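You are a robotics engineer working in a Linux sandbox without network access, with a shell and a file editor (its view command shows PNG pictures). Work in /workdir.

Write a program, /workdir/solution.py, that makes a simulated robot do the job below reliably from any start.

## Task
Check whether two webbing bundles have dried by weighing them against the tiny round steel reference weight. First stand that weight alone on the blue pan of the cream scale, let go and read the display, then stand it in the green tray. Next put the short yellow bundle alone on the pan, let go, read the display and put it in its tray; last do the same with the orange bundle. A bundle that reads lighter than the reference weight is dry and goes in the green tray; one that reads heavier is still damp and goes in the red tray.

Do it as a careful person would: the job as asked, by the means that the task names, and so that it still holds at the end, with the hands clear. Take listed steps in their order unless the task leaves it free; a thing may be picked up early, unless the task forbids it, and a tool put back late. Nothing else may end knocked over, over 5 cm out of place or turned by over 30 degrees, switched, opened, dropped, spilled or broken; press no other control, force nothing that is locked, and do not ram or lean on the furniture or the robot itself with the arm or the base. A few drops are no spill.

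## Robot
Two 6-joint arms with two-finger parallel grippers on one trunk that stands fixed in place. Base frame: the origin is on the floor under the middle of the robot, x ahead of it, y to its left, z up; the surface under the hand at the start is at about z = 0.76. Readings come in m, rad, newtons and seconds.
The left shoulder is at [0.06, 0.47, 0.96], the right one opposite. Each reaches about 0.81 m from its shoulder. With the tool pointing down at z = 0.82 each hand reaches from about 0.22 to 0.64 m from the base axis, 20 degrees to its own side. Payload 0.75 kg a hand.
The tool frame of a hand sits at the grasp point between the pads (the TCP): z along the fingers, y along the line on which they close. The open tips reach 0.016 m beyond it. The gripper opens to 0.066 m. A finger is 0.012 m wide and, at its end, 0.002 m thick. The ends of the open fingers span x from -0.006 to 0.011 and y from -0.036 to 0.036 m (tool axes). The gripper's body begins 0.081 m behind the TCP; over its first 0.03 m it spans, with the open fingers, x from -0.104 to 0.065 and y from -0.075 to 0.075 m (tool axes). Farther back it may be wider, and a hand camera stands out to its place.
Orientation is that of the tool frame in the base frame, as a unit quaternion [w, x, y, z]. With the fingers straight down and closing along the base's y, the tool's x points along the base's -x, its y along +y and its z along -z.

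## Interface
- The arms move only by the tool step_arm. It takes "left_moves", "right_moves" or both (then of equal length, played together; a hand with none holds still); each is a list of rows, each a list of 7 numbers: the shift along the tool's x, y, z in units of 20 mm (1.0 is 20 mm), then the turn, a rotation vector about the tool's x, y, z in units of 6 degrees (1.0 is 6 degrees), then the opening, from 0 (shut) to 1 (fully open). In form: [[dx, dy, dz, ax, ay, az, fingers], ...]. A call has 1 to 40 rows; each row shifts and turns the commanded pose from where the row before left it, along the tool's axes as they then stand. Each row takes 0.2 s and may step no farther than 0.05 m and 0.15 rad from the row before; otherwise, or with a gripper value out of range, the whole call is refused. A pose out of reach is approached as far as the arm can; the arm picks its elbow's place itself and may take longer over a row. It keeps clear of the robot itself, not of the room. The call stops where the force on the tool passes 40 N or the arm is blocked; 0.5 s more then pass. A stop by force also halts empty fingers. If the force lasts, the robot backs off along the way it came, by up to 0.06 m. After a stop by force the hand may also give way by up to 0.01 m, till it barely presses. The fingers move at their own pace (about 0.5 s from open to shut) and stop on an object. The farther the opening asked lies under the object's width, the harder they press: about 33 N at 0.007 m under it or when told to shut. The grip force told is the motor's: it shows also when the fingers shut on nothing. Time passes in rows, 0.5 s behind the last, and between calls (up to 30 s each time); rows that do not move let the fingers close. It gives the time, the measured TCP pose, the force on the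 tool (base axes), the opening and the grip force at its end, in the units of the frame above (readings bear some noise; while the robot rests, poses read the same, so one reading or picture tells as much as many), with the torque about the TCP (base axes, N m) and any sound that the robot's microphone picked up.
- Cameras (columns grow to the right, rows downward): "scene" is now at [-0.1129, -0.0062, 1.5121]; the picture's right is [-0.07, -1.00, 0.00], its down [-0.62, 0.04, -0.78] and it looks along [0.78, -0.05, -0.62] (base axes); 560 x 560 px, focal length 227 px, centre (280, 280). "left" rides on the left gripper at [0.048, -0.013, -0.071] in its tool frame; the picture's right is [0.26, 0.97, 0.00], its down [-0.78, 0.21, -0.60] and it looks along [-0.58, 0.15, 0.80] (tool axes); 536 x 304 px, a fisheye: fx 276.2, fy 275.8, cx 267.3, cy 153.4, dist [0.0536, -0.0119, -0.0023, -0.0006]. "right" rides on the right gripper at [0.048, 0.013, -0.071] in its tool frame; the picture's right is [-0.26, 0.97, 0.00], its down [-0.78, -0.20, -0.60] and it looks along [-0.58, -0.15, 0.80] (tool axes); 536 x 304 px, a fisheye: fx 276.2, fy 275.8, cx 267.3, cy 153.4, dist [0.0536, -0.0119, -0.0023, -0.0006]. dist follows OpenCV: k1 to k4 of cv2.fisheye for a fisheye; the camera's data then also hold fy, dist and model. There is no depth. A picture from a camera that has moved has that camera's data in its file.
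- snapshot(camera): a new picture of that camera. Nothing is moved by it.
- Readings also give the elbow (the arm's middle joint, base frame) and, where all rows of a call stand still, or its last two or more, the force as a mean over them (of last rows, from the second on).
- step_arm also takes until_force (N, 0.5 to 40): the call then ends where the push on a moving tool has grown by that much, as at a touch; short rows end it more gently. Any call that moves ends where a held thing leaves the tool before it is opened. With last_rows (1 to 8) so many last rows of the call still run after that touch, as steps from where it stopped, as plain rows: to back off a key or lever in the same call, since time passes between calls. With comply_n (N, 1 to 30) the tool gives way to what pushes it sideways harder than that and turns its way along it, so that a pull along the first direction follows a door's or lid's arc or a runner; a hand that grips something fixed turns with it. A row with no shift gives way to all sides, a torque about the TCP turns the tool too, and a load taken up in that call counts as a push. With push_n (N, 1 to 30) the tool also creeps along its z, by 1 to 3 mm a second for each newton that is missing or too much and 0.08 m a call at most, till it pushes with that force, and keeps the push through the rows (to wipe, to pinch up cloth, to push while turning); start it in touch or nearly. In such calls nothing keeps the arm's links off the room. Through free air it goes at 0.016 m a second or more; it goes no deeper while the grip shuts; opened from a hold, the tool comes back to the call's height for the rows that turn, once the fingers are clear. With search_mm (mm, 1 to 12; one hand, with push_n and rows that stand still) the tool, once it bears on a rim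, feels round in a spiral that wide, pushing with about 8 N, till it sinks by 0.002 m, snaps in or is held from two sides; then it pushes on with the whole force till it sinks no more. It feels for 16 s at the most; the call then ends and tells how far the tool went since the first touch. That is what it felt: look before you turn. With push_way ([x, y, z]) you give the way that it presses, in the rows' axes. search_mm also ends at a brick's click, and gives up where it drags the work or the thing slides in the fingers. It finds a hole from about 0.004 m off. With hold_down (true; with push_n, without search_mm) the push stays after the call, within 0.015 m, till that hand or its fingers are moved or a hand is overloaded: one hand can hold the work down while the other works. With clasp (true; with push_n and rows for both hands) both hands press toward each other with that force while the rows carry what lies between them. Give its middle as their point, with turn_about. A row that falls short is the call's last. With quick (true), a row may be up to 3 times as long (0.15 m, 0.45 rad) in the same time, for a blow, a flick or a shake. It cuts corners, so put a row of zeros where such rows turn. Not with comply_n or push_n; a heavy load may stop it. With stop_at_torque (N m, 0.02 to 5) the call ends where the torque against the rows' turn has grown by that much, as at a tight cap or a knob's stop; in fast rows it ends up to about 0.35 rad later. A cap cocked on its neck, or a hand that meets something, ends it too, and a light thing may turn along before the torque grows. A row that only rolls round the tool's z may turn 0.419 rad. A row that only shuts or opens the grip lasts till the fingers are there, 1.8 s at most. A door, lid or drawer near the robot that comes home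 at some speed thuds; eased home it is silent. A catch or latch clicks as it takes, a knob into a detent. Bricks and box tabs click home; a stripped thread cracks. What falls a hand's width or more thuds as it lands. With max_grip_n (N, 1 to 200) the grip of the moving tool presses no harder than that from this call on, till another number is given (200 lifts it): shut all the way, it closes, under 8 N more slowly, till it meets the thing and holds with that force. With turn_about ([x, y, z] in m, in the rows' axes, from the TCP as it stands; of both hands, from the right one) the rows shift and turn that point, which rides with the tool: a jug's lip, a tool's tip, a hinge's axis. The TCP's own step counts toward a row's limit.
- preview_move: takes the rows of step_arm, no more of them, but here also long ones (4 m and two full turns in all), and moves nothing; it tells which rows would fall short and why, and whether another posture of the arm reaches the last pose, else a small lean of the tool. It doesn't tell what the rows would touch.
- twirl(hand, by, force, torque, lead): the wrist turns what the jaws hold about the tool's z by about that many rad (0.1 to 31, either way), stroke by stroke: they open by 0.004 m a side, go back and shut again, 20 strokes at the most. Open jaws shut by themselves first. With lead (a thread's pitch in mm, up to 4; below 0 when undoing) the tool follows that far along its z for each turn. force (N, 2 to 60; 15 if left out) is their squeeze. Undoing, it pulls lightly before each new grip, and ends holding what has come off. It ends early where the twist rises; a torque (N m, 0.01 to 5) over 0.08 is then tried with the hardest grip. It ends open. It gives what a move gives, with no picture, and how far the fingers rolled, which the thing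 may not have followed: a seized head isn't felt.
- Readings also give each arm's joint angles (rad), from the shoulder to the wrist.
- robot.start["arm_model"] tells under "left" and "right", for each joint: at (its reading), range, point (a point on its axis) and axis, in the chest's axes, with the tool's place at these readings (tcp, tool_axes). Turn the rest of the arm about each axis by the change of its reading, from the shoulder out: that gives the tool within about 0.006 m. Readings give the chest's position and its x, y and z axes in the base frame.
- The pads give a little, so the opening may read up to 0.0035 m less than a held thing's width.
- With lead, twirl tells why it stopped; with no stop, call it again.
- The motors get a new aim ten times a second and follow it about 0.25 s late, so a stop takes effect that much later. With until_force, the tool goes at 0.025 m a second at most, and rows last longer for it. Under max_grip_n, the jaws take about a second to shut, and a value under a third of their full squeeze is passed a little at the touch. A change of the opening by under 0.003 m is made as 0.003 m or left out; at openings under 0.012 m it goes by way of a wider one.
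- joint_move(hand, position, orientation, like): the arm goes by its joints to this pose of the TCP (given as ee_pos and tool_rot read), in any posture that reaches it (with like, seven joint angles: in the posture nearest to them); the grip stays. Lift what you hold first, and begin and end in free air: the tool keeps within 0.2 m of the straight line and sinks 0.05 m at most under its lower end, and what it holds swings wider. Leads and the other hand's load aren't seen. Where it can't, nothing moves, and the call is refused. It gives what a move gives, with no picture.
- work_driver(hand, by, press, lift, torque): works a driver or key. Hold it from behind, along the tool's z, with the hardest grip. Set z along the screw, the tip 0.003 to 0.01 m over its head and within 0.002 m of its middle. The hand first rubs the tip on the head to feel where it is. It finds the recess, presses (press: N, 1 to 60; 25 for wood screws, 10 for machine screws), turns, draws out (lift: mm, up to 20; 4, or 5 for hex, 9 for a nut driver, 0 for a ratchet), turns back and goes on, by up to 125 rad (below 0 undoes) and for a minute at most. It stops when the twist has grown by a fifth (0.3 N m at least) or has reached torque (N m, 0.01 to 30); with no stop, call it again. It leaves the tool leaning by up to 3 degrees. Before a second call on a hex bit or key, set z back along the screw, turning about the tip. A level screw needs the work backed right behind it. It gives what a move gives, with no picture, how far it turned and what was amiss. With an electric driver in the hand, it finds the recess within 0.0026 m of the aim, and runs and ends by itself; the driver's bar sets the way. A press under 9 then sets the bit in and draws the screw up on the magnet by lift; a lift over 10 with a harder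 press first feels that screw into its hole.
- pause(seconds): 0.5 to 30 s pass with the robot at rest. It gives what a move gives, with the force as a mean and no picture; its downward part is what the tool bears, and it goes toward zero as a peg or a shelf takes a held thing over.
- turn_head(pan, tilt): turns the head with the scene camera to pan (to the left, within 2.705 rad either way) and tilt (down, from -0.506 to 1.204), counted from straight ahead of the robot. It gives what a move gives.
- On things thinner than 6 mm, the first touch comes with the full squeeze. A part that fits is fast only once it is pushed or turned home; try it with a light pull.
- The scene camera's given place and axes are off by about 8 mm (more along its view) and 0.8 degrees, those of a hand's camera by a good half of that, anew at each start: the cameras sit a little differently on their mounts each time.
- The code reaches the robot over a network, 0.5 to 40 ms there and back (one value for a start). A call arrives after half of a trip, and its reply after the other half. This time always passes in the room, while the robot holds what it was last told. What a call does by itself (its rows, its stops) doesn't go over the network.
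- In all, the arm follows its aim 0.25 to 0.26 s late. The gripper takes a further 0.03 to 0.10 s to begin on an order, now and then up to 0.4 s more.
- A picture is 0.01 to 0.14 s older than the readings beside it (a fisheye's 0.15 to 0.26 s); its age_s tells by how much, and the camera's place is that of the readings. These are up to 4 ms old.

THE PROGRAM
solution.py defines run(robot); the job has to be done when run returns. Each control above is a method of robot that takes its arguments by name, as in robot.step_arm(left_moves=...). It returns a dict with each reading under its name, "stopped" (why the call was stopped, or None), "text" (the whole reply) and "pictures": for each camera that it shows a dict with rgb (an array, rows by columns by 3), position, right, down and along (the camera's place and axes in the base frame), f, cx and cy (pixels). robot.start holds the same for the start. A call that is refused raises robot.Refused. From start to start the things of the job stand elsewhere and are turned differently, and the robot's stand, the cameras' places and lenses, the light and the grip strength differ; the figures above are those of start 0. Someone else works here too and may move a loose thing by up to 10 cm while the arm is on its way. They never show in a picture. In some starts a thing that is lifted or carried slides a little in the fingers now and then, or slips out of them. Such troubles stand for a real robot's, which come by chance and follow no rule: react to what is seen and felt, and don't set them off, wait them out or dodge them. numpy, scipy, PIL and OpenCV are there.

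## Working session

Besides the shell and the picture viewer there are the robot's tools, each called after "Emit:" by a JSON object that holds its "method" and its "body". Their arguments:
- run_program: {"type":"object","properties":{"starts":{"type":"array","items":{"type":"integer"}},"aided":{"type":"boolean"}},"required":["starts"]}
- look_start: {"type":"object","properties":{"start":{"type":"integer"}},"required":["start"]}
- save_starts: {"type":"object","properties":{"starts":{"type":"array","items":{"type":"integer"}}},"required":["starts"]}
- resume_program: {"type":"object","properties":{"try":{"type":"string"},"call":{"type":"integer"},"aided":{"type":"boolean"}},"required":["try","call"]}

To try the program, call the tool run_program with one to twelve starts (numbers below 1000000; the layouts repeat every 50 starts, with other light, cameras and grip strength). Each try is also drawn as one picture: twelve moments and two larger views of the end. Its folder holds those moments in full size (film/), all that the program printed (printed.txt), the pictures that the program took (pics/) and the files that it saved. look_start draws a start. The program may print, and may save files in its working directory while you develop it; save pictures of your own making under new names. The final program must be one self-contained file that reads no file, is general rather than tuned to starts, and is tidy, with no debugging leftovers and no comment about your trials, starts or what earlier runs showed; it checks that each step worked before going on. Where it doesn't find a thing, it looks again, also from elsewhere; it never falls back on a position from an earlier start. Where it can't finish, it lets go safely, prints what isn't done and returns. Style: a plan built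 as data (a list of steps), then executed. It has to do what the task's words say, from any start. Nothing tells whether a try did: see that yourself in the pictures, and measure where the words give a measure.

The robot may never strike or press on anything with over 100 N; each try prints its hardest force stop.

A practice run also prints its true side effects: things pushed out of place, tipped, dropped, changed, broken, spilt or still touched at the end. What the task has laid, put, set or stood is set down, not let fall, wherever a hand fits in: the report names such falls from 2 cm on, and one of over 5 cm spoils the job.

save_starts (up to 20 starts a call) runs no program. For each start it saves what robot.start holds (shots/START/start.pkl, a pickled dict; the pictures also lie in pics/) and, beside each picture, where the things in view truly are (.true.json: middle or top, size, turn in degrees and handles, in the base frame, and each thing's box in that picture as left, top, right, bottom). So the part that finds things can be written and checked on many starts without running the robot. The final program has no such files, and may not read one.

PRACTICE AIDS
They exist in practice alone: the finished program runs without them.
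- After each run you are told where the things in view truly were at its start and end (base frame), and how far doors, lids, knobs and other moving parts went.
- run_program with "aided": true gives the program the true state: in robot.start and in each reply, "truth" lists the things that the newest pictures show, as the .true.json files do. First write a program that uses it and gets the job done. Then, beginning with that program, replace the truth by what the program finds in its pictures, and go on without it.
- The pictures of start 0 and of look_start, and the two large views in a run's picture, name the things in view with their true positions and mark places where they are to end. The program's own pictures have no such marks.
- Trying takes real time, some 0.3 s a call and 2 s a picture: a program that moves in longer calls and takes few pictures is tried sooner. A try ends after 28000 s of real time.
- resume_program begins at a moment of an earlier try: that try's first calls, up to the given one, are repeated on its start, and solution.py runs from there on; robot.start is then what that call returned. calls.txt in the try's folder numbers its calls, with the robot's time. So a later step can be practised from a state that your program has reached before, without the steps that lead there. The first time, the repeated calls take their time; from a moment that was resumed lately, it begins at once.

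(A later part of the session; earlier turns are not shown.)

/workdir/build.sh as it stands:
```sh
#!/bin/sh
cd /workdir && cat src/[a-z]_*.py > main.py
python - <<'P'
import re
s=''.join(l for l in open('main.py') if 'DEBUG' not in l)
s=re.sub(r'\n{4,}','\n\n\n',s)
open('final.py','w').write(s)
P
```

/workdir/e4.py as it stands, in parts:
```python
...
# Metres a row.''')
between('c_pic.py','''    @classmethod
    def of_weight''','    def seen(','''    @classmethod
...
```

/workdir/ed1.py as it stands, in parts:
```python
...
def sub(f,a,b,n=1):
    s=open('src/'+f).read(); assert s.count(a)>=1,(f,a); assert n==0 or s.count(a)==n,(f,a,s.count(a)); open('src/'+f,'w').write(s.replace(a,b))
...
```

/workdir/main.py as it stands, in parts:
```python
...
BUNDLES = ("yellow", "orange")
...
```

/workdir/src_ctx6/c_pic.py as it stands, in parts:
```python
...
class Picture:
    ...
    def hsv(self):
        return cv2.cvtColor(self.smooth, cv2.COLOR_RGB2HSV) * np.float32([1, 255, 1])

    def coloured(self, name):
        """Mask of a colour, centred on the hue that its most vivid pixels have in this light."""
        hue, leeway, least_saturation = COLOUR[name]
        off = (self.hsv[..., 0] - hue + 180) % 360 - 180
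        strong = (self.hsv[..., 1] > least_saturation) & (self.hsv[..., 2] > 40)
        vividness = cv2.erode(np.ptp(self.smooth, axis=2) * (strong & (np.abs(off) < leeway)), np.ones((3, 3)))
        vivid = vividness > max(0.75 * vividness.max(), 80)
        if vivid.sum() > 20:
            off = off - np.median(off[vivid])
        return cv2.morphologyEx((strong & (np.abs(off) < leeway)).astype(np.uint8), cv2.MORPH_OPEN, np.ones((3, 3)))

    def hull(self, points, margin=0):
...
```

```bash
cd /workdir && cat src/f_plan.py src/g_arm.py
```

```text
# ------------------------------------------------------------------ choosing grips, spots and viewpoints
# Choices are ranked by a cost: under 1 is easy, 4 is tight, and above HOPELESS is not tried.

DETOUR, HOPELESS = 4.0, 25.0
# Going down into a narrow gap, a finger's slanted back may ease a loose tray aside: so far, up to this height.
YIELDING = ((0.0, 0.012), (0.007, 0.03), (0.014, 0.045), (0.021, 0.06))
HAND_BODY = np.vstack([box_edges(*block, 0.02) for block in HAND_BLOCKS])


class Aim(NamedTuple):
    """Where and how a thing is to be set down."""
    place: str
    takers: tuple = ()  # hands of which one has to reach it there
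    on_side: bool = False


class Grip(NamedTuple):
    hand: str
    tool: np.ndarray  # in the thing's frame
    opening: float
    gap: float  # between each open finger and the thing
    aim: Aim
    cost: float


def both_fingers(opening):
    """Points along the edges of both fingers, in the tool frame; the opening may be an array."""
    finger = finger_points(0.0, 1) + np.multiply.outer(opening / 2, [[0, 1, 0]])
    return np.concatenate([finger, finger * [1, -1, 1]], -2)


def hand_points(opening):
    return np.vstack([both_fingers(opening), HAND_BODY])


def raised(frames, lift):
    return shift(z=lift) @ frames


def within_reach(hand, tools, reach=LONGEST_REACH):
    """Tool frames, drawn toward the shoulder where the arm would be stretched out."""
    wrists = tools[..., :3, 3] - WRIST_TO_TCP * tools[..., :3, 2] - SHOULDER[hand]
    excess = np.maximum(np.linalg.norm(wrists, axis=-1, keepdims=True) - reach, 0)
    return shift(*np.moveaxis(-excess * unit(wrists), -1, 0)) @ tools


def hand_for(belief, position):
    return "left" if position[1] > belief.pose("scale")[1, 3] else "right"


def strain(hand, tools):
    """How hard it is for an arm to hold the tool a little above these frames."""
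    joints = joints_for(hand, raised(tools, 0.04))
    return ((np.abs(joints - np.clip(joints, *JOINT_EASE)) / JOINT_GIVE) ** 4).sum(-1) + 0.05 * joints[..., 5] ** 2


def crowding(gap, wanted):
    return 4 * (np.maximum(wanted - gap, 0) / wanted) ** 2 + 1500 * np.maximum(0.001 - gap, 0)


class Room:
    """Everything that stands on the table, as boxes to keep clear of.

    With a spot, all beyond the wall of a tray that holds it is solid, and so are the other trays, which may yield.
    """

    def __init__(self, belief, without=(), spot=None, yielding=False):
        boxes = [(shift(z=TABLE_Z), np.r_[low, 0], np.r_[high, CLUTTER_HEIGHT])
                 for low, high in belief.clutter if "clutter" not in without]
        if "table" not in without:
            boxes.append((shift(0.8, 0, TABLE_Z - 0.1), *bounds(np.array([1.1, 2.0, 0.1]))))
        for name in SIZE:
            if name in without or not belief.knows(name) or belief.holder[name]:
                continue
            low, high = bounds(SIZE[name])
            if name in TRAYS and (spot is None or belief.covers(name, spot)):
                beyond = [0.0, 0.0, 0.0] if spot is None else [0.05, 0.05, 0.0]
                for wall in np.eye(3, dtype=bool)[:2]:
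                    boxes.append((belief.pose(name), low - beyond, np.where(wall, low + TRAY_WALL, high)))
                    boxes.append((belief.pose(name), np.where(wall, high - TRAY_WALL, low), high + beyond))
            elif name in TRAYS and yielding:
                boxes += [(belief.pose(name), low + [by, by, 0], np.r_[high[:2] - by, top]) for by, top in YIELDING]
            else:
                boxes.append((belief.pose(name), low, high))
        self.boxes = [(inverse(pose @ shift(*(low + high) / 2)), (high - low) / 2) for pose, low, high in boxes]

    def gap(self, points, enough=0.06):
        """Least distance of each set of points from the boxes; negative inside one."""
        least = np.full(points.shape[:-2], enough)
        flat = points.reshape(-1, 3)
        extent = grid(*zip(flat.min(0, initial=9), flat.max(0, initial=-9)))
        for into, half in self.boxes:
            corners = placed(into, extent)
            if np.all(corners.min(0) < half + enough) and np.all(corners.max(0) > -half - enough):
                beyond = np.abs(placed(into, points)) - half
                distance = np.linalg.norm(np.maximum(beyond, 0), axis=-1) + np.minimum(beyond.max(-1), 0)
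                least = np.minimum(least, distance.min(-1))
        return least


class Surroundings:
    """What a hand has to keep clear of at a thing. Its fingers may come close to a spot where that rests flat."""

    def __init__(self, belief, name, spot, yielding=False):
        self.for_body = self.for_fingers = Room(belief, (name,))
        if spot is not None:
            under = ("table", "scale") if belief.covers("scale", spot) else ("table",)
            self.for_fingers = Room(belief, (name,) + under, spot, yielding)

    def gap(self, tools, opening):
        return np.minimum(self.for_body.gap(placed(tools, HAND_BODY)),
                          self.for_fingers.gap(placed(tools, both_fingers(opening))))


def grip_shapes(name, on_side):
    """Ways to hold a thing: tool frames over the face it rests on, openings, gaps and what each costs by itself.

    Those that differ only by a turn that leaves the thing the same are given once.
    """
    width, height = section(name, on_side)
    if name in BUNDLES:
        tilt, roll, offset, gap, skew = grid(np.radians(np.arange(-20, 41, 10)), np.radians(span(18, 4.5)), span(0.04, 0.01),
                                             [0.004, 0.007, 0.012] if width < 0.05 else [0.012], [0.0]).T
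        across = width * np.cos(roll) + (height - 0.004) * np.abs(np.sin(roll))
        tip_height = max(0.007, height - 0.028) - 0.012 * np.abs(roll)
    elif on_side:
        skews = span(np.pi, np.pi / 24)[1:]
        skews = skews[np.abs(np.abs(np.sin(skews)) - 0.72) > 0.18]
        tilt, roll, gap, skew = np.vstack([grid(span(0.8, 0.09), [0.0], [0.014], [0, np.pi]),
                                           grid(span(0.8, 0.16), [0.0], [0.007], skews)]).T
        offset, tip_height = 0.002 + 0.0055 * np.sin(skew) ** 2, 0.002
        across = width * np.abs(np.cos(skew)) + np.abs(np.sin(skew)) * (0.02 + 0.02 * np.sin(skew) ** 2)
    else:
        tilt, roll, offset, gap, skew = grid(np.radians([0, 10, 20, 27, 34, 42]), [0.0], [0.0], [0.009, 0.016], [0.0]).T
        across, tip_height = width, 0.006
    opening = np.minimum(across + 2 * gap, FULL_OPENING)
    gap = (opening - across) / 2
    rolled = shift(offset, 0, min(height / 2, 0.015)) @ turn("x", roll)
    slanted = pointing(skew, tilt) @ shift(*-PINCH)
    lowest_tip = placed(rolled @ slanted, both_fingers(opening))[..., 2].min(-1)
    tools = rolled @ shift(z=(tip_height - lowest_tip) / np.cos(roll)) @ slanted
    cost = ((offset * SIZE[name][1] / 0.0014) ** 2 + (roll / 0.25) ** 2 + (roll / 0.27) ** 6 + 0.4 * (tilt / 0.6) ** 2
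            + 1.5 * (0.003 / np.maximum(gap, 1e-4)) ** 2 + 4 * np.sin(2 * skew) ** 2 + np.sin(skew) ** 2)
    if name == "weight" and on_side:
        cost += (np.maximum(tilt - 0.3, 0) / 0.2) ** 2  # the camera would see it from too low
    return tools, opening, gap, cost


def square(tools):
    """Whether tool frames over a lying thing close square across it."""
    return np.abs(tools[..., 0, 1]) < 0.01


def next_grips(name, poses, aim):
    """For a thing at these poses, the least strain with which a taker grips it with a well-slanted hand, and how."""
    tools, _, _, cost = grip_shapes(name, aim.on_side)
    if name == "weight" and aim.on_side:
        tools = tools[(np.abs(tools[:, 0, 2] + 0.63) < 0.06) & square(tools)]
    else:
        tools = np.concatenate(turn("z", [[0], [np.pi]]) @ tools[(tools[:, 2, 2] > -0.9) & (cost < cost.min() + 0.6)])
    footings = poses @ inverse(posture(name, aim.on_side))
    strains = np.array([np.min([strain(hand, footings @ tool) for hand in aim.takers], axis=0) for tool in tools])
    return strains.min(0), footings @ tools[strains.argmin(0)]


def floor_of(belief, place):
    """Frame and half size of the surface that takes things at a place."""
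    if place == "scale":
        return belief.pose(place) @ shift(*PAN_MIDDLE), PAN_HALF - 0.015
    if place == "bench":
        tray = min((belief.pose(name)[:2, 3] for name in TRAYS), key=lambda middle: middle[1])
        return shift(*(tray + SPARE_MIDDLE), TABLE_Z), SPARE_HALF
    return belief.pose(place) @ shift(z=TRAY_FLOOR), SIZE[place][:2] / 2 - TRAY_WALL


class Landing:
    """The spots at which a thing can be set down on the scale's pan, in a tray or on the spare stretch of bench."""

    def __init__(self, belief, name, aim):
        floor, half = floor_of(belief, aim.place)
        x, y, yaw = grid(span(half[0], 0.015), span(half[1], 0.015), np.arange(24) * np.pi / 12).T
        spots = shift(x, y) @ turn("z", yaw) @ posture(name, aim.on_side)
        edge = (half - np.abs(placed(spots, box_corners(*SIZE[name]))[..., :2])).min((1, 2))
        cost = crowding(edge, 0.025 if aim.place in TRAYS else 0.06 if name == "weight" else 0.03)
        if aim.place in TRAYS and name != LOADS[-1]:
            cost += (1.5 if name == "weight" else 0.4) * np.maximum(1 - np.abs(y) / 0.07, 0) ** 2
        self.spots, self.cost = spots[edge > 0.004], cost[edge > 0.004]
        self.poses, self.around = floor @ self.spots, Surroundings(belief, name, floor[:3, 3])
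        others = Room(belief, without=(name, "table") + (() if aim.place == "bench" else ("clutter", "scale") + TRAYS))
        self.cost += crowding(others.gap(placed(self.poses, EDGES[name])), 0.06 if aim.takers else 0.03)
        if aim.takers:
            taking, tools = next_grips(name, self.poses, aim)
            self.cost += taking + crowding(self.around.gap(tools, section(name, aim.on_side)[0] + 0.014), 0.016)

    def best(self, hand, tool, opening, to_beat=np.inf):
        """Cost and frame (over the place's floor) of the best spot for a thing held with this tool frame."""
        tools = self.poses @ tool
        cost = self.cost + strain(hand, tools)
        order, found = np.argsort(cost), None
        for batch in np.array_split(order, len(order) // 100 + 1):
            if cost[batch[0]] >= to_beat:
                break
            total = cost[batch] + crowding(self.around.gap(tools[batch], opening), 0.028)
            if total.min() < to_beat:
                to_beat, found = total.min(), self.spots[batch[np.argmin(total)]]
        return (np.inf, None) if found is None else (to_beat, found)


def ways_to(belief, name, place):
    """Aims that bring a thing to a place, or to where it is easier to take, with what the detour costs.

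    A bundle may stay on its side; the weight has to be stood up in the end.
    """
    taker = (hand_for(belief, belief.pose(place)[:3, 3]),) if place in TRAYS else HANDS
    on_side = name in BUNDLES and belief.on_side[name]
    aims = {Aim(place, (), on_side): 0.0}
    if place in TRAYS:
        aims[Aim("scale", taker, on_side)] = DETOUR
    if belief.toppled(name):
        aims.update({Aim(spare, HANDS, True): 1.5 * DETOUR for spare in ("bench", "scale")})
    else:
        aims[Aim("bench", HANDS, on_side)] = 1.2 * DETOUR
    return aims


def best_grip(belief, name, aims, failed=()):
    """The grip that serves best both to take a thing and to land it, or None.

    Each aim comes with a cost of its own. Grips count for less if they are like tool frames that have failed.
    """
    footing, into = belief.footing(name), inverse(posture(name, belief.on_side[name]))
    shapes, opening, gap, own_cost = grip_shapes(name, belief.on_side[name])
    count = 2 if name in BUNDLES else 1 if belief.toppled(name) else 24
    headings = turn("z", np.linspace(0, 2 * np.pi, count, endpoint=False))
    tools = footing @ headings[:, None] @ shapes
    spot, crowded = None if belief.leaning[name] else footing[:3, 3], np.inf
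    for yielding, extra in ((False, 0.0), (True, 5.0)):
        around = Surroundings(belief, name, spot, yielding)
        crowded = np.minimum(crowded, extra + np.array([crowding(around.gap(row, opening), 0.016) for row in tools]))
    doubted = sum(2.5 * np.exp(-(((tools - tool) / [0.22, 0.22, 0.22, 0.025]) ** 2).sum((2, 3))) for tool in failed)
    costs = {hand: own_cost + crowded + doubted + strain(hand, tools) for hand in HANDS}
    choices = sorted((cost, hand, k) for hand in HANDS for k, cost in enumerate(costs[hand].min(0)))
    least, best = HOPELESS, None
    for aim, detour in aims.items():
        if choices[0][0] + detour >= least:
            continue
        landing = Landing(belief, name, aim)
        for taking, hand, k in choices:
            if taking + detour + landing.cost.min() >= least:
                break
            if belief.toppled(name) and not (aim.on_side or square(shapes[k])):
                continue
            cost, spot = landing.best(hand, into @ shapes[k], opening[k], least - taking - detour)
            if spot is not None:
                least = taking + detour + cost
                tool = into @ headings[np.argmin(costs[hand][:, k])] @ shapes[k]
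                best = Grip(hand, tool, opening[k], gap[k], aim, least)
    return best


def viewpoints(belief, hand, name, target, gaze, like):
    """Tool frames that show a target just above the fingertips: the one most like a given frame, then other ones."""
    heading, tilt = grid(np.arange(24) * np.pi / 12, np.radians([-10, 0, 10, 20, 30])).T
    mount, axes = belief.pose(hand + " camera"), pointing(heading, tilt)
    sight = placed(mount @ turn("x", gaze[1]), np.linspace([0, 0, 0], [0, 0, gaze[0]], 25))
    tools = shift(*(target - placed(axes, sight)[:, -1]).T) @ axes
    cost = (strain(hand, raised(tools, -0.04)) + 0.5 * ((joints_for(hand, tools) - joints_for(hand, like)) ** 2).sum(1)
            + 2 * (tilt - 0.1) ** 2
            + crowding(Room(belief).gap(placed(tools, hand_points(FULL_OPENING))), 0.04)
            + crowding(Room(belief, without=(name, "table")).gap(placed(tools, sight[:-4])), 0.02))
    if belief.knows(name) and belief.toppled(name):
        cost += 12 * (unit(target - placed(tools, sight)[:, 0]) @ belief.pose(name)[:3, 2]) ** 2
    while cost.min() < HOPELESS:
        best = np.argmin(cost)
        yield tools[best]
        cost += 30 * (np.cos(heading - heading[best]) > 0.8)


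# ------------------------------------------------------------------ moving an arm

class Arm:
    """One arm, steered joint by joint so that each joint's friction can be allowed for. All angles are as read."""

    def __init__(self, robot, hand):
        self.robot, self.hand = robot, hand
        self.lag, self.fingers = JOINT_LAG.copy(), FULL_OPENING
        self._note(robot.start)
        self.command = self.joints

    def _note(self, reply):
        axes = Rotation.from_quat(np.roll(reply[self.hand + "_tool_rot"], -1)).as_matrix()
        self.tool = frame(reply[self.hand + "_ee_pos"], axes)
        self.joints, self.opening = joints_for(self.hand, self.tool), reply[self.hand + "_opening"]

    def lead(self, joints, way=0.0):
        """How far the command has to lie off these joint angles, for joints that go backward (-1) to forward (1)."""
        wrist = (forward(self.hand, joints) @ shift(z=-WRIST_TO_TCP))[:3, 3] - SHOULDER[self.hand]
        backward, onward = self.lag + LAG_BY_REACH * (np.hypot(*wrist[:2]) - USUAL_REACH)
        return ((1 - way) * backward + (1 + way) * onward) / 2

    def jump(self, tool):
        """Go to a pose by the robot's own joint move, after which the command is known exactly."""
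        orientation = np.roll(Rotation.from_matrix(tool[:3, :3]).as_quat(), 1)
        self._note(self.robot.joint_move(hand=self.hand, position=tool[:3, 3].tolist(), orientation=orientation.tolist()))
        self.command = joints_for(self.hand, tool)

    def _rows_needed(self, a, b, speed):
        step = step_between(forward(self.hand, a), forward(self.hand, b))
        return int(max(np.linalg.norm(step[:3]) / speed, np.abs(b - a).max() / (4 * speed),
                       np.linalg.norm(step[3:]) / (4 * speed))) + 1

    def _send(self, commands, still=2):
        """Play joint commands as rows. Gives the reason if the arm stopped short."""
        path = [self.command]
        for command in commands:
            path += list(np.linspace(path[-1], command, self._rows_needed(path[-1], command, 0.033) + 1)[1:])
        tools = forward(self.hand, np.array(path + path[-1:] * still))
        units = np.repeat([0.02, np.radians(6)], 3)
        rows = [[*(step_between(a, b) / units).tolist(), float(self.fingers / FULL_OPENING)]
                for a, b in zip(tools, tools[1:])]
        for first in range(0, len(rows), 40):
            reply = self.robot.step_arm(**{self.hand + "_moves": rows[first:first + 40]})
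            self._note(reply)
            stopped = reply["stopped"] or ("out of reach" if "out of reach" in reply["text"] else None)
            if stopped:
                self.command = self.joints
                return stopped
        self.command = path[-1]
        return None

    def follow(self, corners, speed, free=True):
        """Move through joint postures, each joint led by its lag. In free air the lags are learnt on the way."""
        commands, lead, way = [], self.command - corners[0], np.zeros(6)
        for a, b in zip(corners, corners[1:]):
            way = np.clip((b - a) / 0.001, -1, 1)
            if np.abs(self.lead(a, way) - lead).max() > 0.008:
                commands.append(a + self.lead(a, 0.85 * way))
            lead = self.lead(b, way)
            commands += list(np.linspace(a + self.lead(a, way), b + lead, self._rows_needed(a, b, speed) + 1)[1:])
        stopped = self._send(commands)
        short = corners[-1] - self.joints
        if free and not stopped and np.abs(short).max() < 0.02:
            self.lag += 0.6 * short * np.array([way == -1, way == 1])
            self.lag = np.sort(np.clip(self.lag, JOINT_LAG - 0.018, JOINT_LAG + 0.018), axis=0)
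        return stopped

    def relax(self):
        """Stay in place and stop pushing."""
        return self._send([self.joints + self.lead(self.joints)], still=1)

    def set_fingers(self, opening):
        self.fingers = opening
        return self._send([], still=6)
```

```bash
cd /workdir && cat src/h_job.py
```

```text
# ------------------------------------------------------------------ the job

class Setback(Exception):
    """Something went amiss that another attempt may put right."""


class Unfinished(Exception):
    """A step cannot be done."""


class Job:
    def __init__(self, robot):
        self.robot, self.belief = robot, Belief()
        self.arms = {hand: Arm(robot, hand) for hand in HANDS}
        self.hand, self.parked = "right", set()
        self.grams, self.homes = {}, {}
        self.held, self.grip = None, None
        self.failed, self.detours = [], Counter()
        for hand, arm in self.arms.items():
            mount = inverse(arm.tool) @ Picture(hand, robot.start["pictures"][hand]).given_pose
            self.belief.reset(hand + " camera", mount, [0.004, 0.004, 0.005, 0.006, 0.006, 0.006])

    # ---- steps of the plan

    def survey(self):
        """Find the scale, the trays and the things, and learn how the hand cameras sit."""
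        for hand, arm in self.arms.items():
            arm.jump(shift(*PARKED[hand]) @ pointing(0, 0))
            self.parked.add(hand)
        for picture in self.overviews():
            if not self.belief.knows("scale"):
                self.belief = find_scale(self.belief, picture) or self.belief
            for name in TRAYS + BUNDLES:
                self.belief = see_box(self.belief, picture, name) or self.belief
            if all(self.belief.knows(name) for name in ("scale",) + TRAYS):
                self.belief.clutter = find_clutter(self.belief, picture)
                break
        else:
            raise Unfinished("the scale or a tray is not to be seen")
        for hand in HANDS:
            self.attempt(self.study_fingers, hand)

    def put(self, name, place):
        """Stand or lay a thing on the scale or in a tray, and see that it stays there."""
        self.detours.clear()
        for _ in range(6):
            self.attempt(self.carry, name, place, times=12)
            self.attempt(self.confirm, name, place)
            if self.rests(name, place):
                self.homes[name] = place
                return print(f"{name}: set down, {place}")
        raise Unfinished(f"{name} does not stay in its place")

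    def read(self, name):
        for _ in range(2):
            self.grams[name] = self.attempt(self.read_scale)
            if self.grams[name]:
                return print(f"{name}: reads {self.grams[name]} g")
            self.put(name, "scale")
        raise Unfinished("the display shows no steady weight")

    def sort(self, name):
        if self.grams[name] == self.grams["weight"]:
            raise Unfinished(f"{name} reads the same as the reference weight")
        self.put(name, "green" if self.grams[name] < self.grams["weight"] else "red")

    def finish(self):
        """See that everything is still in its tray, and take the hands away."""
        self.attempt(self.find_trays)
        for name in reversed(LOADS):
            self.attempt(self.find, name)
            if not self.rests(name, self.homes[name]):
                self.put(name, self.homes[name])
        self.attempt(self.park)

    def give_up(self):
        """Set down what is held, on the scale or else right where it is, and take the hands away."""
        try:
            if self.held:
                self.attempt(self.land, Aim("scale"), times=2)
        except Unfinished:
            if self.held:
                self.attempt(self.lay_down, 0.4, times=2)
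        self.attempt(self.park)

    def attempt(self, action, *arguments, times=3):
        for _ in range(times):
            try:
                return action(*arguments)
            except (Setback, self.robot.Refused) as setback:
                reason = str(setback)
                print("setback:", reason)
                self.back_off()
        raise Unfinished(reason)

    # ---- moving

    @property
    def arm(self):
        return self.arms[self.hand]

    @property
    def tool(self):
        """Where the tool at work truly is, as far as is known."""
        return forward(self.hand, self.arm.joints + self.belief.joint_errors(self.hand))

    def use(self, hand):
        if hand != self.hand:
            self.park()
            self.hand = hand

    def park(self):
        if self.hand not in self.parked:
            self.travel(shift(*PARKED[self.hand]) @ pointing(0, 0))
            self.parked.add(self.hand)

    def postures(self, tools):
        """The joint readings at which the tool truly has these frames."""
        return joints_for(self.hand, within_reach(self.hand, np.array(tools))) - self.belief.joint_errors(self.hand)

    def drive(self, corners, speed, free=True):
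        before = self.arm.joints
        self.parked.discard(self.hand)
        stopped = self.arm.follow(corners, speed, free)
        travel = np.abs(self.arm.joints - before)
        self.belief.loosen(self.hand, JOINT_PLAY + JOINT_DRIFT * np.minimum(travel + 0.15 * travel.sum(), 1.2))
        for tray in TRAYS:
            walls = Room(self.belief, without={"table", "clutter", *SIZE} - {tray})
            if walls.gap(placed(self.tool, both_fingers(self.arm.opening))) < 0.002:
                self.belief.loosen(tray, Belief.NUDGED)
        if self.held and self.arm.opening < 0.012:
            raise Setback(f"{self.let_go(Belief.SHIFTED)} has slipped out of the fingers")
        if stopped:
            raise Setback(f"the {self.hand} arm stopped: {stopped}")

    def move(self, goal, free=True, slack=0.011):
        """Move the tool gently along a straight line; it must not be held up by more than the slack."""
        start = self.tool
        self.drive(np.vstack([self.arm.joints, self.postures(line(start, goal))]), GENTLE, free)
        if start[2, 3] > goal[2, 3] and self.tool[2, 3] > goal[2, 3] + slack:
            raise Setback(f"the {self.hand} hand met something on its way down")

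    def travel(self, goal):
        """Move the tool up, across and down, no higher than it takes to clear everything."""
        start, room, points = self.tool, Room(self.belief), hand_points(FULL_OPENING)
        if self.held:
            points = np.vstack([points, placed(self.belief.pose(self.held), EDGES[self.held])])
        for height in np.arange(min(start[2, 3], goal[2, 3]), 1.2, 0.01):
            ends = np.array([raised(end, max(height - end[2, 3], 0)) for end in (start, goal)])
            ends = within_reach(self.hand, ends, EASY_REACH)
            across = np.linspace(*joints_for(self.hand, ends), 40)
            if room.gap(placed(forward(self.hand, across), points)).min() > (0.042 if self.held else 0.03):
                break
        corners = line(start, ends[0]) + [ends[1]] + line(ends[1], goal)
        self.drive(np.vstack([self.arm.joints, self.postures(corners)]), BRISK)

    def feel_down(self, depth, points, level):
        """Lower the tool in short steps until these points of it rest on a level. Gives how far off that was believed.

        A touch shows as the tool staying behind its command; an early one has to show more clearly.
        """
        start, read = self.tool, self.arm.tool[2, 3]
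        steps = self.postures([raised(start, -drop) for drop in np.arange(0, depth, 0.004)])
        for k in range(1, len(steps)):
            self.drive(steps[k - 1:k + 1], GENTLE, free=False)
            early = np.clip(placed(self.tool, points)[:, 2].min() - level - 0.004, 0, 0.006)
            if self.arm.tool[2, 3] - (read - 0.004 * k) > 0.0055 + early:
                self.arm.relax()
                return placed(self.tool, points)[:, 2].min() - level
        raise Setback(f"the {self.hand} hand felt no surface under it")

    def back_off(self):
        """Rise out of whatever the hand is in, and take up the command afresh."""
        lift = np.clip(TABLE_Z + 0.16 - self.tool[2, 3], 0.04, 0.08)
        try:
            self.move(raised(self.tool, lift), free=False)
        except (Setback, self.robot.Refused) as setback:
            print("setback:", setback)
        try:
            self.arm.jump(forward(self.hand, self.arm.joints + self.arm.lead(self.arm.joints)))
        except self.robot.Refused as refusal:
            print("setback:", refusal)

    def open_to(self, opening):
        if abs(self.arm.fingers - opening) > 0.001 and self.arm.set_fingers(opening):
            raise Setback("the fingers met something as they moved")

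    # ---- looking

    def snapshot(self, camera):
        data = self.robot.snapshot(camera=camera)["pictures"][camera]
        for name in TRAYS + LOADS:
            self.belief.loosen(name, Belief.SLIDING if name == self.held else Belief.CREEPING)
        return Picture(camera, data, self.arm.joints, self.arm.opening)

    def overviews(self):
        """Pictures of the table from the head, turned a new way for each."""
        for pan, tilt in ((0.0, 0.95), (-0.35, 0.85), (0.35, 0.85)):
            self.park()
            self.robot.turn_head(pan=pan, tilt=tilt)
            self.robot.pause(seconds=0.5)
            yield self.snapshot("scene")

    def look(self, name, search=False, landmarks=TRAYS + BUNDLES):
        """Take a picture with the hand at work and learn from it. Gives the picture if it shows the thing."""
        picture = self.snapshot(self.hand)
        for other in () if self.belief.covers("scale", self.tool[:3, 3]) else landmarks:
            if other != name and self.belief.knows(other) and other != self.held:
                self.belief = see(self.belief, picture, other, search=False) or self.belief
        seen = see(self.belief, picture, name, search)
        self.belief = seen or self.belief
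        return picture if seen else None

    def position(self, name):
        return middle_of(name, self.belief.pose(name))

    def rests(self, name, place):
        return self.belief.covers(place, self.position(name)) and not self.askew(name)

    def hidden(self, name):
        """Whether something stands between a thing and the camera at work."""
        camera = self.tool @ self.belief.pose(self.hand + " camera")
        return self.belief.leeway(camera, self.position(name)[None], (name,))[0] < 0.007

    def askew(self, name):
        return self.belief.toppled(name) or self.belief.leaning[name]

    def visit(self, name, count, like=None, spot=None):
        """Take the hand at work to one viewpoint of a thing after another; with a spot, to wide views of that."""
        if spot is not None:
            target, gaze = np.r_[spot[:2], self.belief.level(spot) + 0.02], WIDE_GAZE
        elif name == "scale":
            target, gaze = placed(self.belief.pose(name), DISPLAY).mean(0), GAZE[name]
        else:
            target, gaze = self.position(name) + SIZE[name] * [0, 0, 0.1], GAZE.get(name, WIDE_GAZE)
        if like is None:
            like = shift(*target) @ pointing(np.arctan2(*(target - SHOULDER[self.hand])[1::-1]), 0.2)
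        for tool in islice(viewpoints(self.belief, self.hand, name, target, gaze, like), count):
            self.travel(tool)
            self.open_to(FULL_OPENING)
            yield tool

    def study_fingers(self, hand):
        """Learn how a hand's camera sits, from its open fingers against the nearer tray."""
        self.use(hand)
        tray = min(TRAYS, key=lambda name: np.linalg.norm(self.position(name) - SHOULDER[hand]))
        for _ in self.visit(tray, 4):
            picture = self.snapshot(hand)
            studied = see_fingers(self.belief, picture)
            if studied:
                self.belief = see_box(studied, picture, tray) or studied
                return
        raise Setback(f"the {hand} camera does not show its fingers clearly")

    def seen_at_rest(self, name):
        """Look until two pictures running show a thing in the same place."""
        picture = self.look(name, search=True)
        if picture:
            self.belief = see_crates(self.belief, picture)
        for _ in range(5 if picture else 0):
            before = inverse(self.tool) @ self.belief.pose(name)
            self.robot.pause(seconds=0.6)
            if not self.look(name, search=True, landmarks=()):
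                break
            now = inverse(self.tool) @ self.belief.pose(name)
            if not has_moved(name, before, now, 0.006 if self.askew(name) else 0.003):
                return True
        return False

    def inspect(self, name, grip=None):
        """See a thing from close by, where it is believed to be; with a grip, from much the same side."""
        self.use(grip.hand if grip else hand_for(self.belief, self.position(name)))
        like = self.belief.pose(name) @ grip.tool if grip else None
        return any(self.seen_at_rest(name) for _ in self.visit(name, 2, like))

    def leads(self, name, spots):
        """Spots to search for a thing: those given, those that the head camera suggests, and then the whole bench."""
        yield from spots
        for picture in islice(self.overviews(), 2):
            if name == "weight":
                hints = dark_spots(self.belief, picture)[:1]
            else:
                hints = [rectangle_round(self.belief, picture, patch, TABLE_Z + 0.05)[:3, 3]
                         for patch in islice(patches(self.belief, picture, name), 2)]
            spots = spots + hints
            yield from hints
        bench = grid(np.arange(0.35, 0.6, 0.12), np.arange(WORKSPACE[0, 1] + 0.1, WORKSPACE[1, 1], 0.16), [TABLE_Z])
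        bench = bench[Room(self.belief, without=tuple(SIZE)).gap(bench[:, None] + [0, 0, 0.02]) > 0]
        beside = grid([-0.14, -0.07, 0.0], np.array([-1, 1]) * (SIZE["scale"][1] / 2 + 0.022), [0.0])
        bench = np.vstack([bench, placed(self.belief.pose("scale"), beside)])
        yield from sorted(bench, key=lambda spot: np.linalg.norm(spot - (spots[0] if spots else self.tool[:3, 3])))

    def find(self, name, grip=None):
        """See a thing from close by: where it is believed to be, or else wherever a search turns it up."""
        last = [self.position(name)] if self.belief.knows(name) else []
        if last and self.inspect(name, grip):
            return
        for sides in (1, 2):
            self.belief.forget(name)
            for spot in self.leads(name, last):
                self.use(hand_for(self.belief, spot))
                if any(self.look(name, search=True) for _ in self.visit(name, sides, spot=spot)) and self.inspect(name):
                    return
                self.belief.forget(name)
        raise Unfinished(f"{name} is not to be seen")

    def find_trays(self):
        """See from the head where the trays stand now."""
        missing = set(TRAYS)
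        for picture in self.overviews():
            for name in sorted(missing):
                seen = see_box(self.belief, picture, name)
                if seen:
                    self.belief = seen
                    missing.remove(name)
            if not missing:
                return
        raise Setback("a tray is not to be seen")

    def confirm(self, name, place):
        """See how a thing that was set down has come to rest, and that its tray is where it was believed to be."""
        picture = self.look(name)
        if place in TRAYS and not (picture and see_box(self.belief, picture, place, search=False)):
            self.find_trays()
        if not picture:
            self.find(name)

    def read_scale(self):
        """Read the display, with the hand well off the pan, until two readings running agree."""
        for _ in self.visit("scale", 3):
            before = None
            for _ in range(4):
                self.robot.pause(seconds=1.0)
                picture = self.look("scale", landmarks=())
                grams = read_display(self.belief, picture) if picture else None
                if grams is None:
                    break
                if grams == before:
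                    return grams
                before = grams
        return None

    # ---- taking and setting down

    def carry(self, name, place):
        """Bring a thing to a place or, where that is too hard, to where it can be taken afresh."""
        if self.held:
            return self.land(Aim("scale", HANDS, self.grip.aim.on_side))
        self.take(name, place)
        self.land(self.grip.aim)
        self.detours[self.grip.aim] += 1

    def choose_grip(self, name, place):
        aims = {aim: cost * (1 + self.detours[aim]) for aim, cost in ways_to(self.belief, name, place).items()}
        return best_grip(self.belief, name, aims, self.failed)

    def take(self, name, place):
        if not self.belief.knows(name):
            self.find(name)
        self.find(name, self.choose_grip(name, place))
        self.grip = grip = self.choose_grip(name, place)
        if not grip:
            raise Setback(f"no hand can take {name} from where it lies")
        self.use(grip.hand)
        self.close_in(name, grip)
        self.arm.set_fingers(0.0)
        if not section(name, self.belief.on_side[name])[0] - 0.008 < self.arm.opening < grip.opening - 2 * grip.gap + 0.008:
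            if self.arm.opening > 0.004:
                self.open_to(grip.opening)
            raise Setback(f"the fingers did not close on {name}")
        self.held, self.failed = name, []
        self.belief.reset(name, inverse(self.tool) @ self.belief.pose(name), Belief.SLIDING, holder=self.hand)
        self.move(raised(self.tool, 0.03))

    def close_in(self, name, grip):
        """Come down on a thing in stages, with a look and a correction at each, until it lies between the fingers."""
        planned, footing, fingers = self.belief.pose(name), self.belief.footing(name), both_fingers(grip.opening)
        up = unit(np.cross(footing[:3, 1], np.cross([0, 0, 1], footing[:3, 1])))
        tips = placed(inverse(footing) @ planned @ grip.tool, fingers)[:, 2].reshape(2, -1).min(1)
        depths = section(name, self.belief.on_side[name])[1] - tips
        hover = (depths.max() + 0.007) / (up @ footing[:3, 2])

        def goal(lift):
            return shift(*lift * up) @ self.belief.pose(name) @ grip.tool

        def check(landmarks):
            accounted_for = self.look(name, landmarks=landmarks) or self.hidden(name)
            if not accounted_for or has_moved(name, planned, self.belief.pose(name), 0.024):
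                raise Setback(f"{name} is not seen where it was")

        self.failed.append(goal(0))
        self.travel(standing_back(goal(hover), 0.045))
        self.open_to(grip.opening)
        check(TRAYS)
        self.move(goal(hover + 0.015))
        for _ in range(4):
            check(())
            lift = (self.tool - goal(0))[:3, 3] @ up
            miss = step_between(self.tool, goal(lift))
            if (lift < hover + 0.005 and abs(miss[0]) < 0.004 and abs(miss[5]) < 0.04
                    and abs(miss[1]) < max(0.35 * grip.gap, 0.0012)):
                break
            self.move(goal(hover), slack=0.008)
        by_touch = (self.belief.toppled(name) or depths.min() < 0.012) and not self.belief.leaning[name]
        for lift in (hover - 0.016, 0.006 * by_touch):
            self.move(goal(lift), free=False, slack=0.006)
        if by_touch:
            error = self.feel_down(0.03, fingers, footing[2, 3])
            if error > 0.009:
                raise Setback(f"a finger met something on the way down to {name}")
            self.belief.touched(self.hand, self.arm.joints, self.tool[2, 3] - error)

    def let_go(self, spread):
        """Believe the held thing to rest on whatever lies under it."""
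        name, self.held = self.held, None
        self.belief = self.belief.supposing(name, self.tool @ self.belief.pose(name), spread)
        return name

    def land(self, aim):
        """Carry the held thing over a place, lower it until it rests there, and let go."""
        name = self.held
        self.look(name, landmarks=())
        _, spot = Landing(self.belief, name, aim).best(self.hand, inverse(self.belief.pose(name)), self.grip.opening)

        def goal(lift):
            return raised(floor_of(self.belief, aim.place)[0] @ spot @ inverse(self.belief.pose(name)), lift)

        *hovers, near = (0.165, 0.095, 0.02) if aim.place in TRAYS else (0.055, 0.035)
        for lift in hovers:
            self.travel(goal(lift))
            self.look(name, landmarks=TRAYS)
        before = self.belief.pose(name)
        self.move(goal(near))
        if name in BUNDLES and aim.place in TRAYS:
            if not self.look(name, landmarks=()) or has_moved(name, before, self.belief.pose(name), 0.017):
                raise Setback(f"{name} has shifted in the fingers on its way down")
        self.lay_down(near + 0.035)

    def lay_down(self, depth):
        """Lower the held thing until it rests, then open and rise."""
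        name, pose = self.held, self.belief.pose(self.held)
        corners = placed(pose, box_corners(*SIZE[name]))
        error = self.feel_down(depth, corners, self.belief.level(middle_of(name, self.tool @ pose)))
        self.belief.touched(self.hand, self.arm.joints, self.tool[2, 3] - error)
        self.let_go(Belief.SETTLED)
        self.open_to(self.grip.opening)
        self.move(raised(self.tool, min(section(name, self.belief.on_side[name])[1], 0.04) + 0.01))


def line(start, goal):
    """Frames along the straight line from one frame to another, without the first."""
    step = step_between(start, goal)
    if np.abs(step).max() < 1e-6:
        return [goal]
    count = int(np.linalg.norm(step[:3]) / 0.03) + 1
    return [start @ nudge(step * k / count) for k in range(1, count + 1)]


def standing_back(tool, lift):
    """A higher tool frame, drawn back so that its camera keeps in view what lies under the given one."""
    back = 0.025 + lift * np.clip(tool[2, 0] / tool[2, 2], 0, 1)
    return shift(*back * unit(tool[:3, 0] * [1, 1, 0])) @ raised(tool, lift)


def has_moved(name, before, after, tolerance):
    """Whether an end of the weight or a corner of a bundle lies elsewhere."""
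    ends = np.array([[0, 0, 0], [0, 0, 1]]) * SIZE[name] if name == "weight" else box_corners(*SIZE[name])
    return np.linalg.norm(placed(before, ends) - placed(after, ends), axis=1).max() > tolerance


def run(robot):
    job = Job(robot)
    for number, (action, *arguments) in enumerate(PLAN):
        try:
            getattr(job, action)(*arguments)
        except (Unfinished, Setback, robot.Refused) as reason:
            print(f"Stopped: {reason}. Not done:", "; ".join(" ".join(step) for step in PLAN[number:]))
            try:
                job.give_up()
            except Unfinished as reason:
                print(f"The hands could not be taken away: {reason}")
            return
    print("Done:", ", ".join(f"{name} in the {tray} tray" for name, tray in job.homes.items()))
```

```bash
cd /workdir && cat d2.py && cat t_scene.py && cat t_lean.py && ls runs | tail -60 && python d2.py 023_start35 77 78 79
```

```text
import pickle,sys,glob
import devlog,main
from main import *
run=sorted(glob.glob(f'runs/*{sys.argv[1]}'))[-1]; L=pickle.load(open(run+'/log.pkl','rb'))
for i in map(int,sys.argv[2:]):
    e=L[i]; b,p,n=e['b'],e['p'],e['name']
    r=see(b,p,n,False); print(i,n,r is not None,main.DEBUG); main.DEBUG.clear()
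    if n in BUNDLES:
        top=b.view(p,n)@shift(z=SIZE[n][2])
        for xs in ([0],[-.03,.03]):
            px=p.project(placed(top,grid(xs,span(.01,.005),[0.]))); print(np.median(p.sample(p.hsv,px[None])[0],axis=0),p.sample(p.coloured(n),px[None]).mean(),np.median(p.sample(p.smooth,px[None])[0],axis=0))
from cal2 import *
from devlog import true_of,I
import glob
bad=0
for d in sorted(glob.glob('runs/01[1-9]*')+glob.glob('runs/0[2-9]*')):
    try: L=loadlog(d[5:])
    except Exception as x: continue
    e=L[0]; p=e['p']
    if p.camera!='scene' or not e['truth']: continue
    b=find_scale(e['b0'],p); s=''
    for n in TRAYS+BUNDLES:
        r=see_box(b,p,n); b=r or b
        if not r: s+=' MISS '+n
        elif n in BUNDLES:
            t=true_of(e['truth'],n); s+=' '+I((middle_of(n,b.pose(n))-t['centre'])[:2]*1e3) if t else ' nt'
    print(d,s)
from cal2 import *
from devlog import true_of,I
import sys,time
# usage: t_lean.py MODE runs...   MODE t: only tilted; f: only flat
mode=sys.argv[1]; ims=[]
for run in sys.argv[2:]:
    L=loadlog(run)
    for k,e in enumerate(L):
        n=e['name']
        if n not in BUNDLES or e['held'] or e['p'].camera=='scene': continue
        t=true_of(e['truth'],n)
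        if not t: continue
        tilted=5<t['tilt']<175
        if tilted!=(mode=='t'): continue
        p=e['p']; b=e['b0']; DEBUG.clear(); t0=time.time()
        r=see_bundle(b,p,n,True); s='NONE'
        if r:
            P=r.pose(n); s='err %s yaw %.0f pitch %.0f roll %.0f lean %d side %d'%(I((middle_of(n,P)-t['centre'])*1e3),(np.degrees(np.arctan2(P[1,0],P[0,0]))-t['yaw']+90)%180-90,np.degrees(np.arcsin(P[2,0])),np.degrees(np.arctan2(P[2,1],P[2,2])),r.leaning[n],r.on_side[n])
        if mode=='t' or (r and r.leaning[n]) or (not r and e['ok']):
            print(run,k,n,'tilt',t['tilt'],s,'%.1fs'%(time.time()-t0),' '.join('%d,%.2f,%.2f:%d'%d[1:] for d in DEBUG if d[0]=='sc'))
            im=draw(r,p,[n],z=1) if r else p.rgb.copy(); cv2.putText(im,'%s %d'%(run,k),(5,20),0,.6,(255,0,0),2); ims.append(im)
if ims: mont(ims[:24],4)
009_start20
009_start27
009_start4
009_start46
009_start9
010_start9
011_start14
011_start20
011_start27
011_start9
012_start12
012_start14
012_start27
012_start28
012_start30
012_start33
012_start41
012_start5
013_start1006
013_start1007
013_start1008
013_start1010
014_start1006
014_start1010
015_start1010
016_start11
016_start13
016_start15
016_start16
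016_start17
016_start18
017_start14
017_start27
017_start4
017_start54
017_start64
018_start1
018_start2
018_start3
018_start5
019_start14
020_start10
020_start6
020_start7
020_start8
021_start14
022_start27
023_start19
023_start21
023_start22
023_start23
023_start24
023_start25
023_start26
023_start29
023_start31
023_start32
023_start34
023_start35
024_start27
77 orange False [('o', 0.016, 0.9, True)]
[104.388   0.2   254.867] 0.0 [254.839 254.735 254.645]
[ 35.447 147.352 254.394] 0.0 [254.394 193.038 107.176]
78 orange True [('o', 0.016, 0.89, True)]
[159.867   0.133 254.702] 0.0 [254.416 254.673 254.664]
[ 30.269 166.421 254.694] 0.5 [254.694 169.828  88.543]
79 orange True [('o', 0.016, 0.89, True)]
[205.469   0.346 254.943] 0.0 [254.824 254.598 254.605]
[ 25.527 178.14  254.822] 1.0 [254.822 150.043  76.756]
```

```bash
cd /workdir && cat ed1.py && python t_scene.py > v/scene_before.txt 2>&1; python - <<'P'
from ed1 import *
sub('c_pic.py','''        return cv2.morphologyEx((strong & (np.abs(off) < leeway)).astype(np.uint8), cv2.MORPH_OPEN, np.ones((3, 3)))
''','''        if name in BUNDLES:  # overexposure turns their hue toward yellow
            off = off - np.clip(off, 0, 12) * (self.hsv[..., 2] > 250)
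        return cv2.morphologyEx((strong & (np.abs(off) < leeway)).astype(np.uint8), cv2.MORPH_OPEN, np.ones((3, 3)))
''',1)
P
./build.sh; python d2.py 023_start35 77 78 79; python t_scene.py > v/scene_after.txt 2>&1; diff v/scene_before.txt v/scene_after.txt; grep -c MISS v/scene_after.txt; wc -l v/scene_after.txt
```

```text
import re
def sub(f,a,b,n=1):
    s=open('src/'+f).read(); assert s.count(a)>=1,(f,a); assert n==0 or s.count(a)==n,(f,a,s.count(a)); open('src/'+f,'w').write(s.replace(a,b))
def between(f,a,b,new):
    s=open('src/'+f).read(); i=s.index(a); j=s.index(b,i+1) if b else len(s); open('src/'+f,'w').write(s[:i]+new+s[j:])
77 orange True [('o', 0.016, 0.9, True)]
[104.388   0.2   254.867] 0.0 [254.839 254.735 254.645]
[ 35.447 147.352 254.394] 0.9 [254.394 193.038 107.176]
78 orange True [('o', 0.016, 0.89, True)]
[159.867   0.133 254.702] 0.0 [254.416 254.673 254.664]
[ 30.269 166.421 254.694] 1.0 [254.694 169.828  88.543]
79 orange True [('o', 0.016, 0.89, True)]
[205.469   0.346 254.943] 0.0 [254.824 254.598 254.605]
[ 25.527 178.14  254.822] 1.0 [254.822 150.043  76.756]
1
34 v/scene_after.txt
```

```bash
cd /workdir && grep MISS v/scene_after.txt; time python t_lean.py f 023_start35 023_start34 023_start32 023_start31 023_start29 020_start6 020_start7 2>&1 | tail -30
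```

```text
runs/016_start17  MISS yellow [1.9 2.2]
real	1m55.847s
user	2m27.837s
sys	0m2.824s
```

```bash
cd /workdir && cat solution.py && cat devlog.py
```

```text
import sys
sys.path.insert(0, '/workdir')
import devlog
def run(robot):
    devlog.run(robot)
import main, pickle, copy, time, traceback, numpy as np
from main import *
np.set_printoptions(suppress=True,precision=3,linewidth=200)
import builtins,os
OUT=[None]
def print(*a): builtins.print(*a,file=OUT[0],flush=True) if OUT[0] else builtins.print(*a)
def descr(T):
    x=-T[:3,0]; h=np.arctan2(x[1],x[0]); l=(turn('z',-h)@T)[:3,2]
    return '%s h%.0f t%.0f r%.0f'%(T[:3,3],np.degrees(h),np.degrees(np.arctan2(l[0],-l[2])),np.degrees(np.arcsin(T[2,1])))
def bare(p):
    q=copy.copy(p); q.__dict__={k:v for k,v in p.__dict__.items() if k not in('smooth','hsv','_gradients','edge_field')}; return q
def I(v): return '['+' '.join('%.1f'%x for x in v)+']'
class Spy:
    def __init__(s,r):
        s.start=dict(r.start)
        if 'left' not in (r.start.get('pictures') or {}): s.start['pictures']={h:r.snapshot(camera=h)['pictures'][h] for h in HANDS}
        s.r=r; s.n=0; s.last=r.start; s.truth=r.start.get('truth'); s.reading=r.start; s.moves=[]; s.drop=s.force_drop=None
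    def __getattr__(s,k):
        f=getattr(s.r,k)
        if k in('start','Refused'): return f
        def g(**kw):
            cut=None
            if k=='step_arm' and s.drop is not None:
                (key,rows),=kw.items(); cut=max(1,int(s.drop*(len(rows)-4))); s.drop=None
                w=s.reading[key[:-6]+'_opening']/.066; rows=[list(r) for r in rows[:cut+4]]
                for r in rows[cut-1:cut+2]: r[6]=min(1,w+.15)
                kw={key:rows}
            s.n+=1; out=f(**kw)
            if cut:
                s.n+=1; out=f(**{key:[[0]*7]*4}); out['stopped']='DROP at row %d'%cut
            s.last=out
            if 'left_ee_pos' in out: s.reading=out
            if k=='snapshot': s.truth=out.get('truth')
            if k in('step_arm','joint_move','pause'):
                s.moves.append((s.n,k,{a:b for a,b in out.items() if a not in('pictures','truth')}))
                extra=[l for l in out['text'].split('\n') if any(w in l.lower() for w in('sound','heard','thud','reach','slid','slip'))]
                if out['stopped'] or extra: print('   !!',s.n,out['stopped'],extra)
            return out
        return g
def true_of(T,n):
    for t in T or []:
        if n=='weight' and t['name']=='check weight' or t['name']=='webbing bundle' and n in BUNDLES and abs(t['size'][0]-SIZE[n][0])<1e-3 and t['size'][2]<.035: return t
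def run(robot,job_class=None,drops=()):
    OUT[0]=open('dev.txt','w'); main.print=lambda *a:(builtins.print(*a),print('>>',*a))[0]
    spy=Spy(robot); log=[]; J=main.Job
    def wrap(name,after=None,before=None):
        f=getattr(J,name); f=getattr(f,'orig',f)
        def g(self,*a,**k):
            c=before(self,*a,**k) if before else None
            try: r=f(self,*a,**k)
            except Setback: 
                if name in('move','travel'): after(self,None,c,*a,**k)
                raise
            if after: after(self,r,c,*a,**k)
            return r
        g.orig=f; setattr(J,name,g)
    def moved(tag):
        def f(self,r,c,goal,*a,**k):
            d=step_between(goal,self.tool); w=(self.tool[:3,3]-goal[:3,3])*1e3
            print(' #%d %s %s %s err %s rot %s F%s op%.1f'%(spy.n,self.hand[0],tag,descr(goal),I(w),I(np.degrees(d[3:])),I(spy.reading[self.hand+'_contact_force']),self.arm.opening*1e3))
        return f
    def arm_drop(self,*a,**k):
        if self.held and spy.landing:
            key=(self.held,self.homes.get(self.held)=='scale'); spy.landing=False
            if spy.force_drop is not None: spy.drop,spy.force_drop=spy.force_drop,None
            if key in drops: spy.drop=drops.pop(key); print('DROP',key,spy.drop)
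    wrap('move',moved('move')); wrap('travel',moved('trav'),arm_drop)
    wrap('land',None,lambda self,*a:setattr(spy,'landing',True)); spy.landing=False
    def snapped(self,p,c,cam): log.append(dict(n=spy.n,p=bare(p),b0=self.belief.copy(),truth=spy.truth,held=self.held,name=None,ok=None,b=None,t=spy.reading['time']))
    wrap('snapshot',snapped)
    def pre(self,name,*a,**k):
        main.DEBUG.clear(); return (self.tool,self.belief.pose(name) if self.belief.knows(name) else np.eye(4),time.process_time())
    def looked(self,r,c,name,*a,**k):
        e=log[-1]; e.update(name=name,ok=r is not None,b=self.belief.copy()); P=self.belief.pose(name) if self.belief.knows(name) else np.eye(4); s=''
        if self.held==name: rel=step_between(c[1],P); P=self.tool@P
        else: rel=step_between(inverse(c[0])@c[1],inverse(self.tool)@P)
        t=true_of(spy.truth,name)
        if t: s='true-err %s z%.3f%s'%(I((placed(P,(SIZE[name]*[0,0,.5])[None])[0]-t['centre'])*1e3),t['centre'][2],' TILT%d/%d'%(t['tilt'],np.degrees(np.arccos(min(1,P[2,2])))) if t['tilt']>5 else '')+('' if name=='weight' else ' %.1f'%((np.degrees(np.arctan2(P[1,0],P[0,0]))-t['yaw']+90)%180-90))
        print(' #%d   look%d %s %s change %s %s %s %s %.1fs'%(spy.n,len(log)-1,name,'ok' if r else 'FAIL',I(rel[:3]*1e3),I(np.degrees(rel[3:])),s,main.DEBUG[-3:] or '',time.process_time()-c[2]))
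    wrap('look',looked,pre)
    wrap('choose_grip',lambda self,g,c,name,*a: print(' no grip') if g is None else print(' grip',name,g.hand,descr(self.belief.pose(name)@g.tool),'op%.0f gap%.0f off%.0f C%.1f'%(g.opening*1e3,g.gap*1e3,g.tool[0,3]*1e3,g.cost),tuple(g.aim)))
    def surveyed(self,r,c):
        print(' survey',{n:I(self.belief.pose(n)[:2,3]*1e3) for n in SIZE if self.belief.knows(n)},[(I(a*1e3),I(b*1e3)) for a,b in self.belief.clutter])
    wrap('survey',surveyed)
    wrap('let_go',lambda self,r,c,*a: print(' #%d let go'%spy.n,descr(self.tool),'thing',(self.tool@c)[:3,3],'tilt %.1f'%np.degrees(np.arccos(min(1,(self.tool@c)[2,2])))),lambda self,*a:self.belief.pose(self.held))
    wrap('feel_down',lambda self,r,c,*a: print(' #%d touch err %.1f F%s'%(spy.n,r*1e3,I(spy.reading[self.hand+'_contact_force']))))
    arm=[]; F=getattr(Arm.follow,'orig',Arm.follow)
    def follow(self,corners,speed,free=True):
        lag=self.lag.copy(); r=F(self,corners,speed,free); arm.append(dict(n=spy.n,hand=self.hand,corners=np.array(corners),speed=speed,free=free,lag=lag,command=self.command,joints=self.joints,opening=self.opening,stopped=r)); return r
    follow.orig=F; Arm.follow=follow
    try:
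        if job_class: job_class(spy)
        else: main.run(spy)
    finally: pickle.dump(log,open('log.pkl','wb')); pickle.dump((arm,spy.moves),open('arm.pkl','wb')); builtins.print('calls',spy.n,'pictures',len(log),'time',spy.reading['time'])
```

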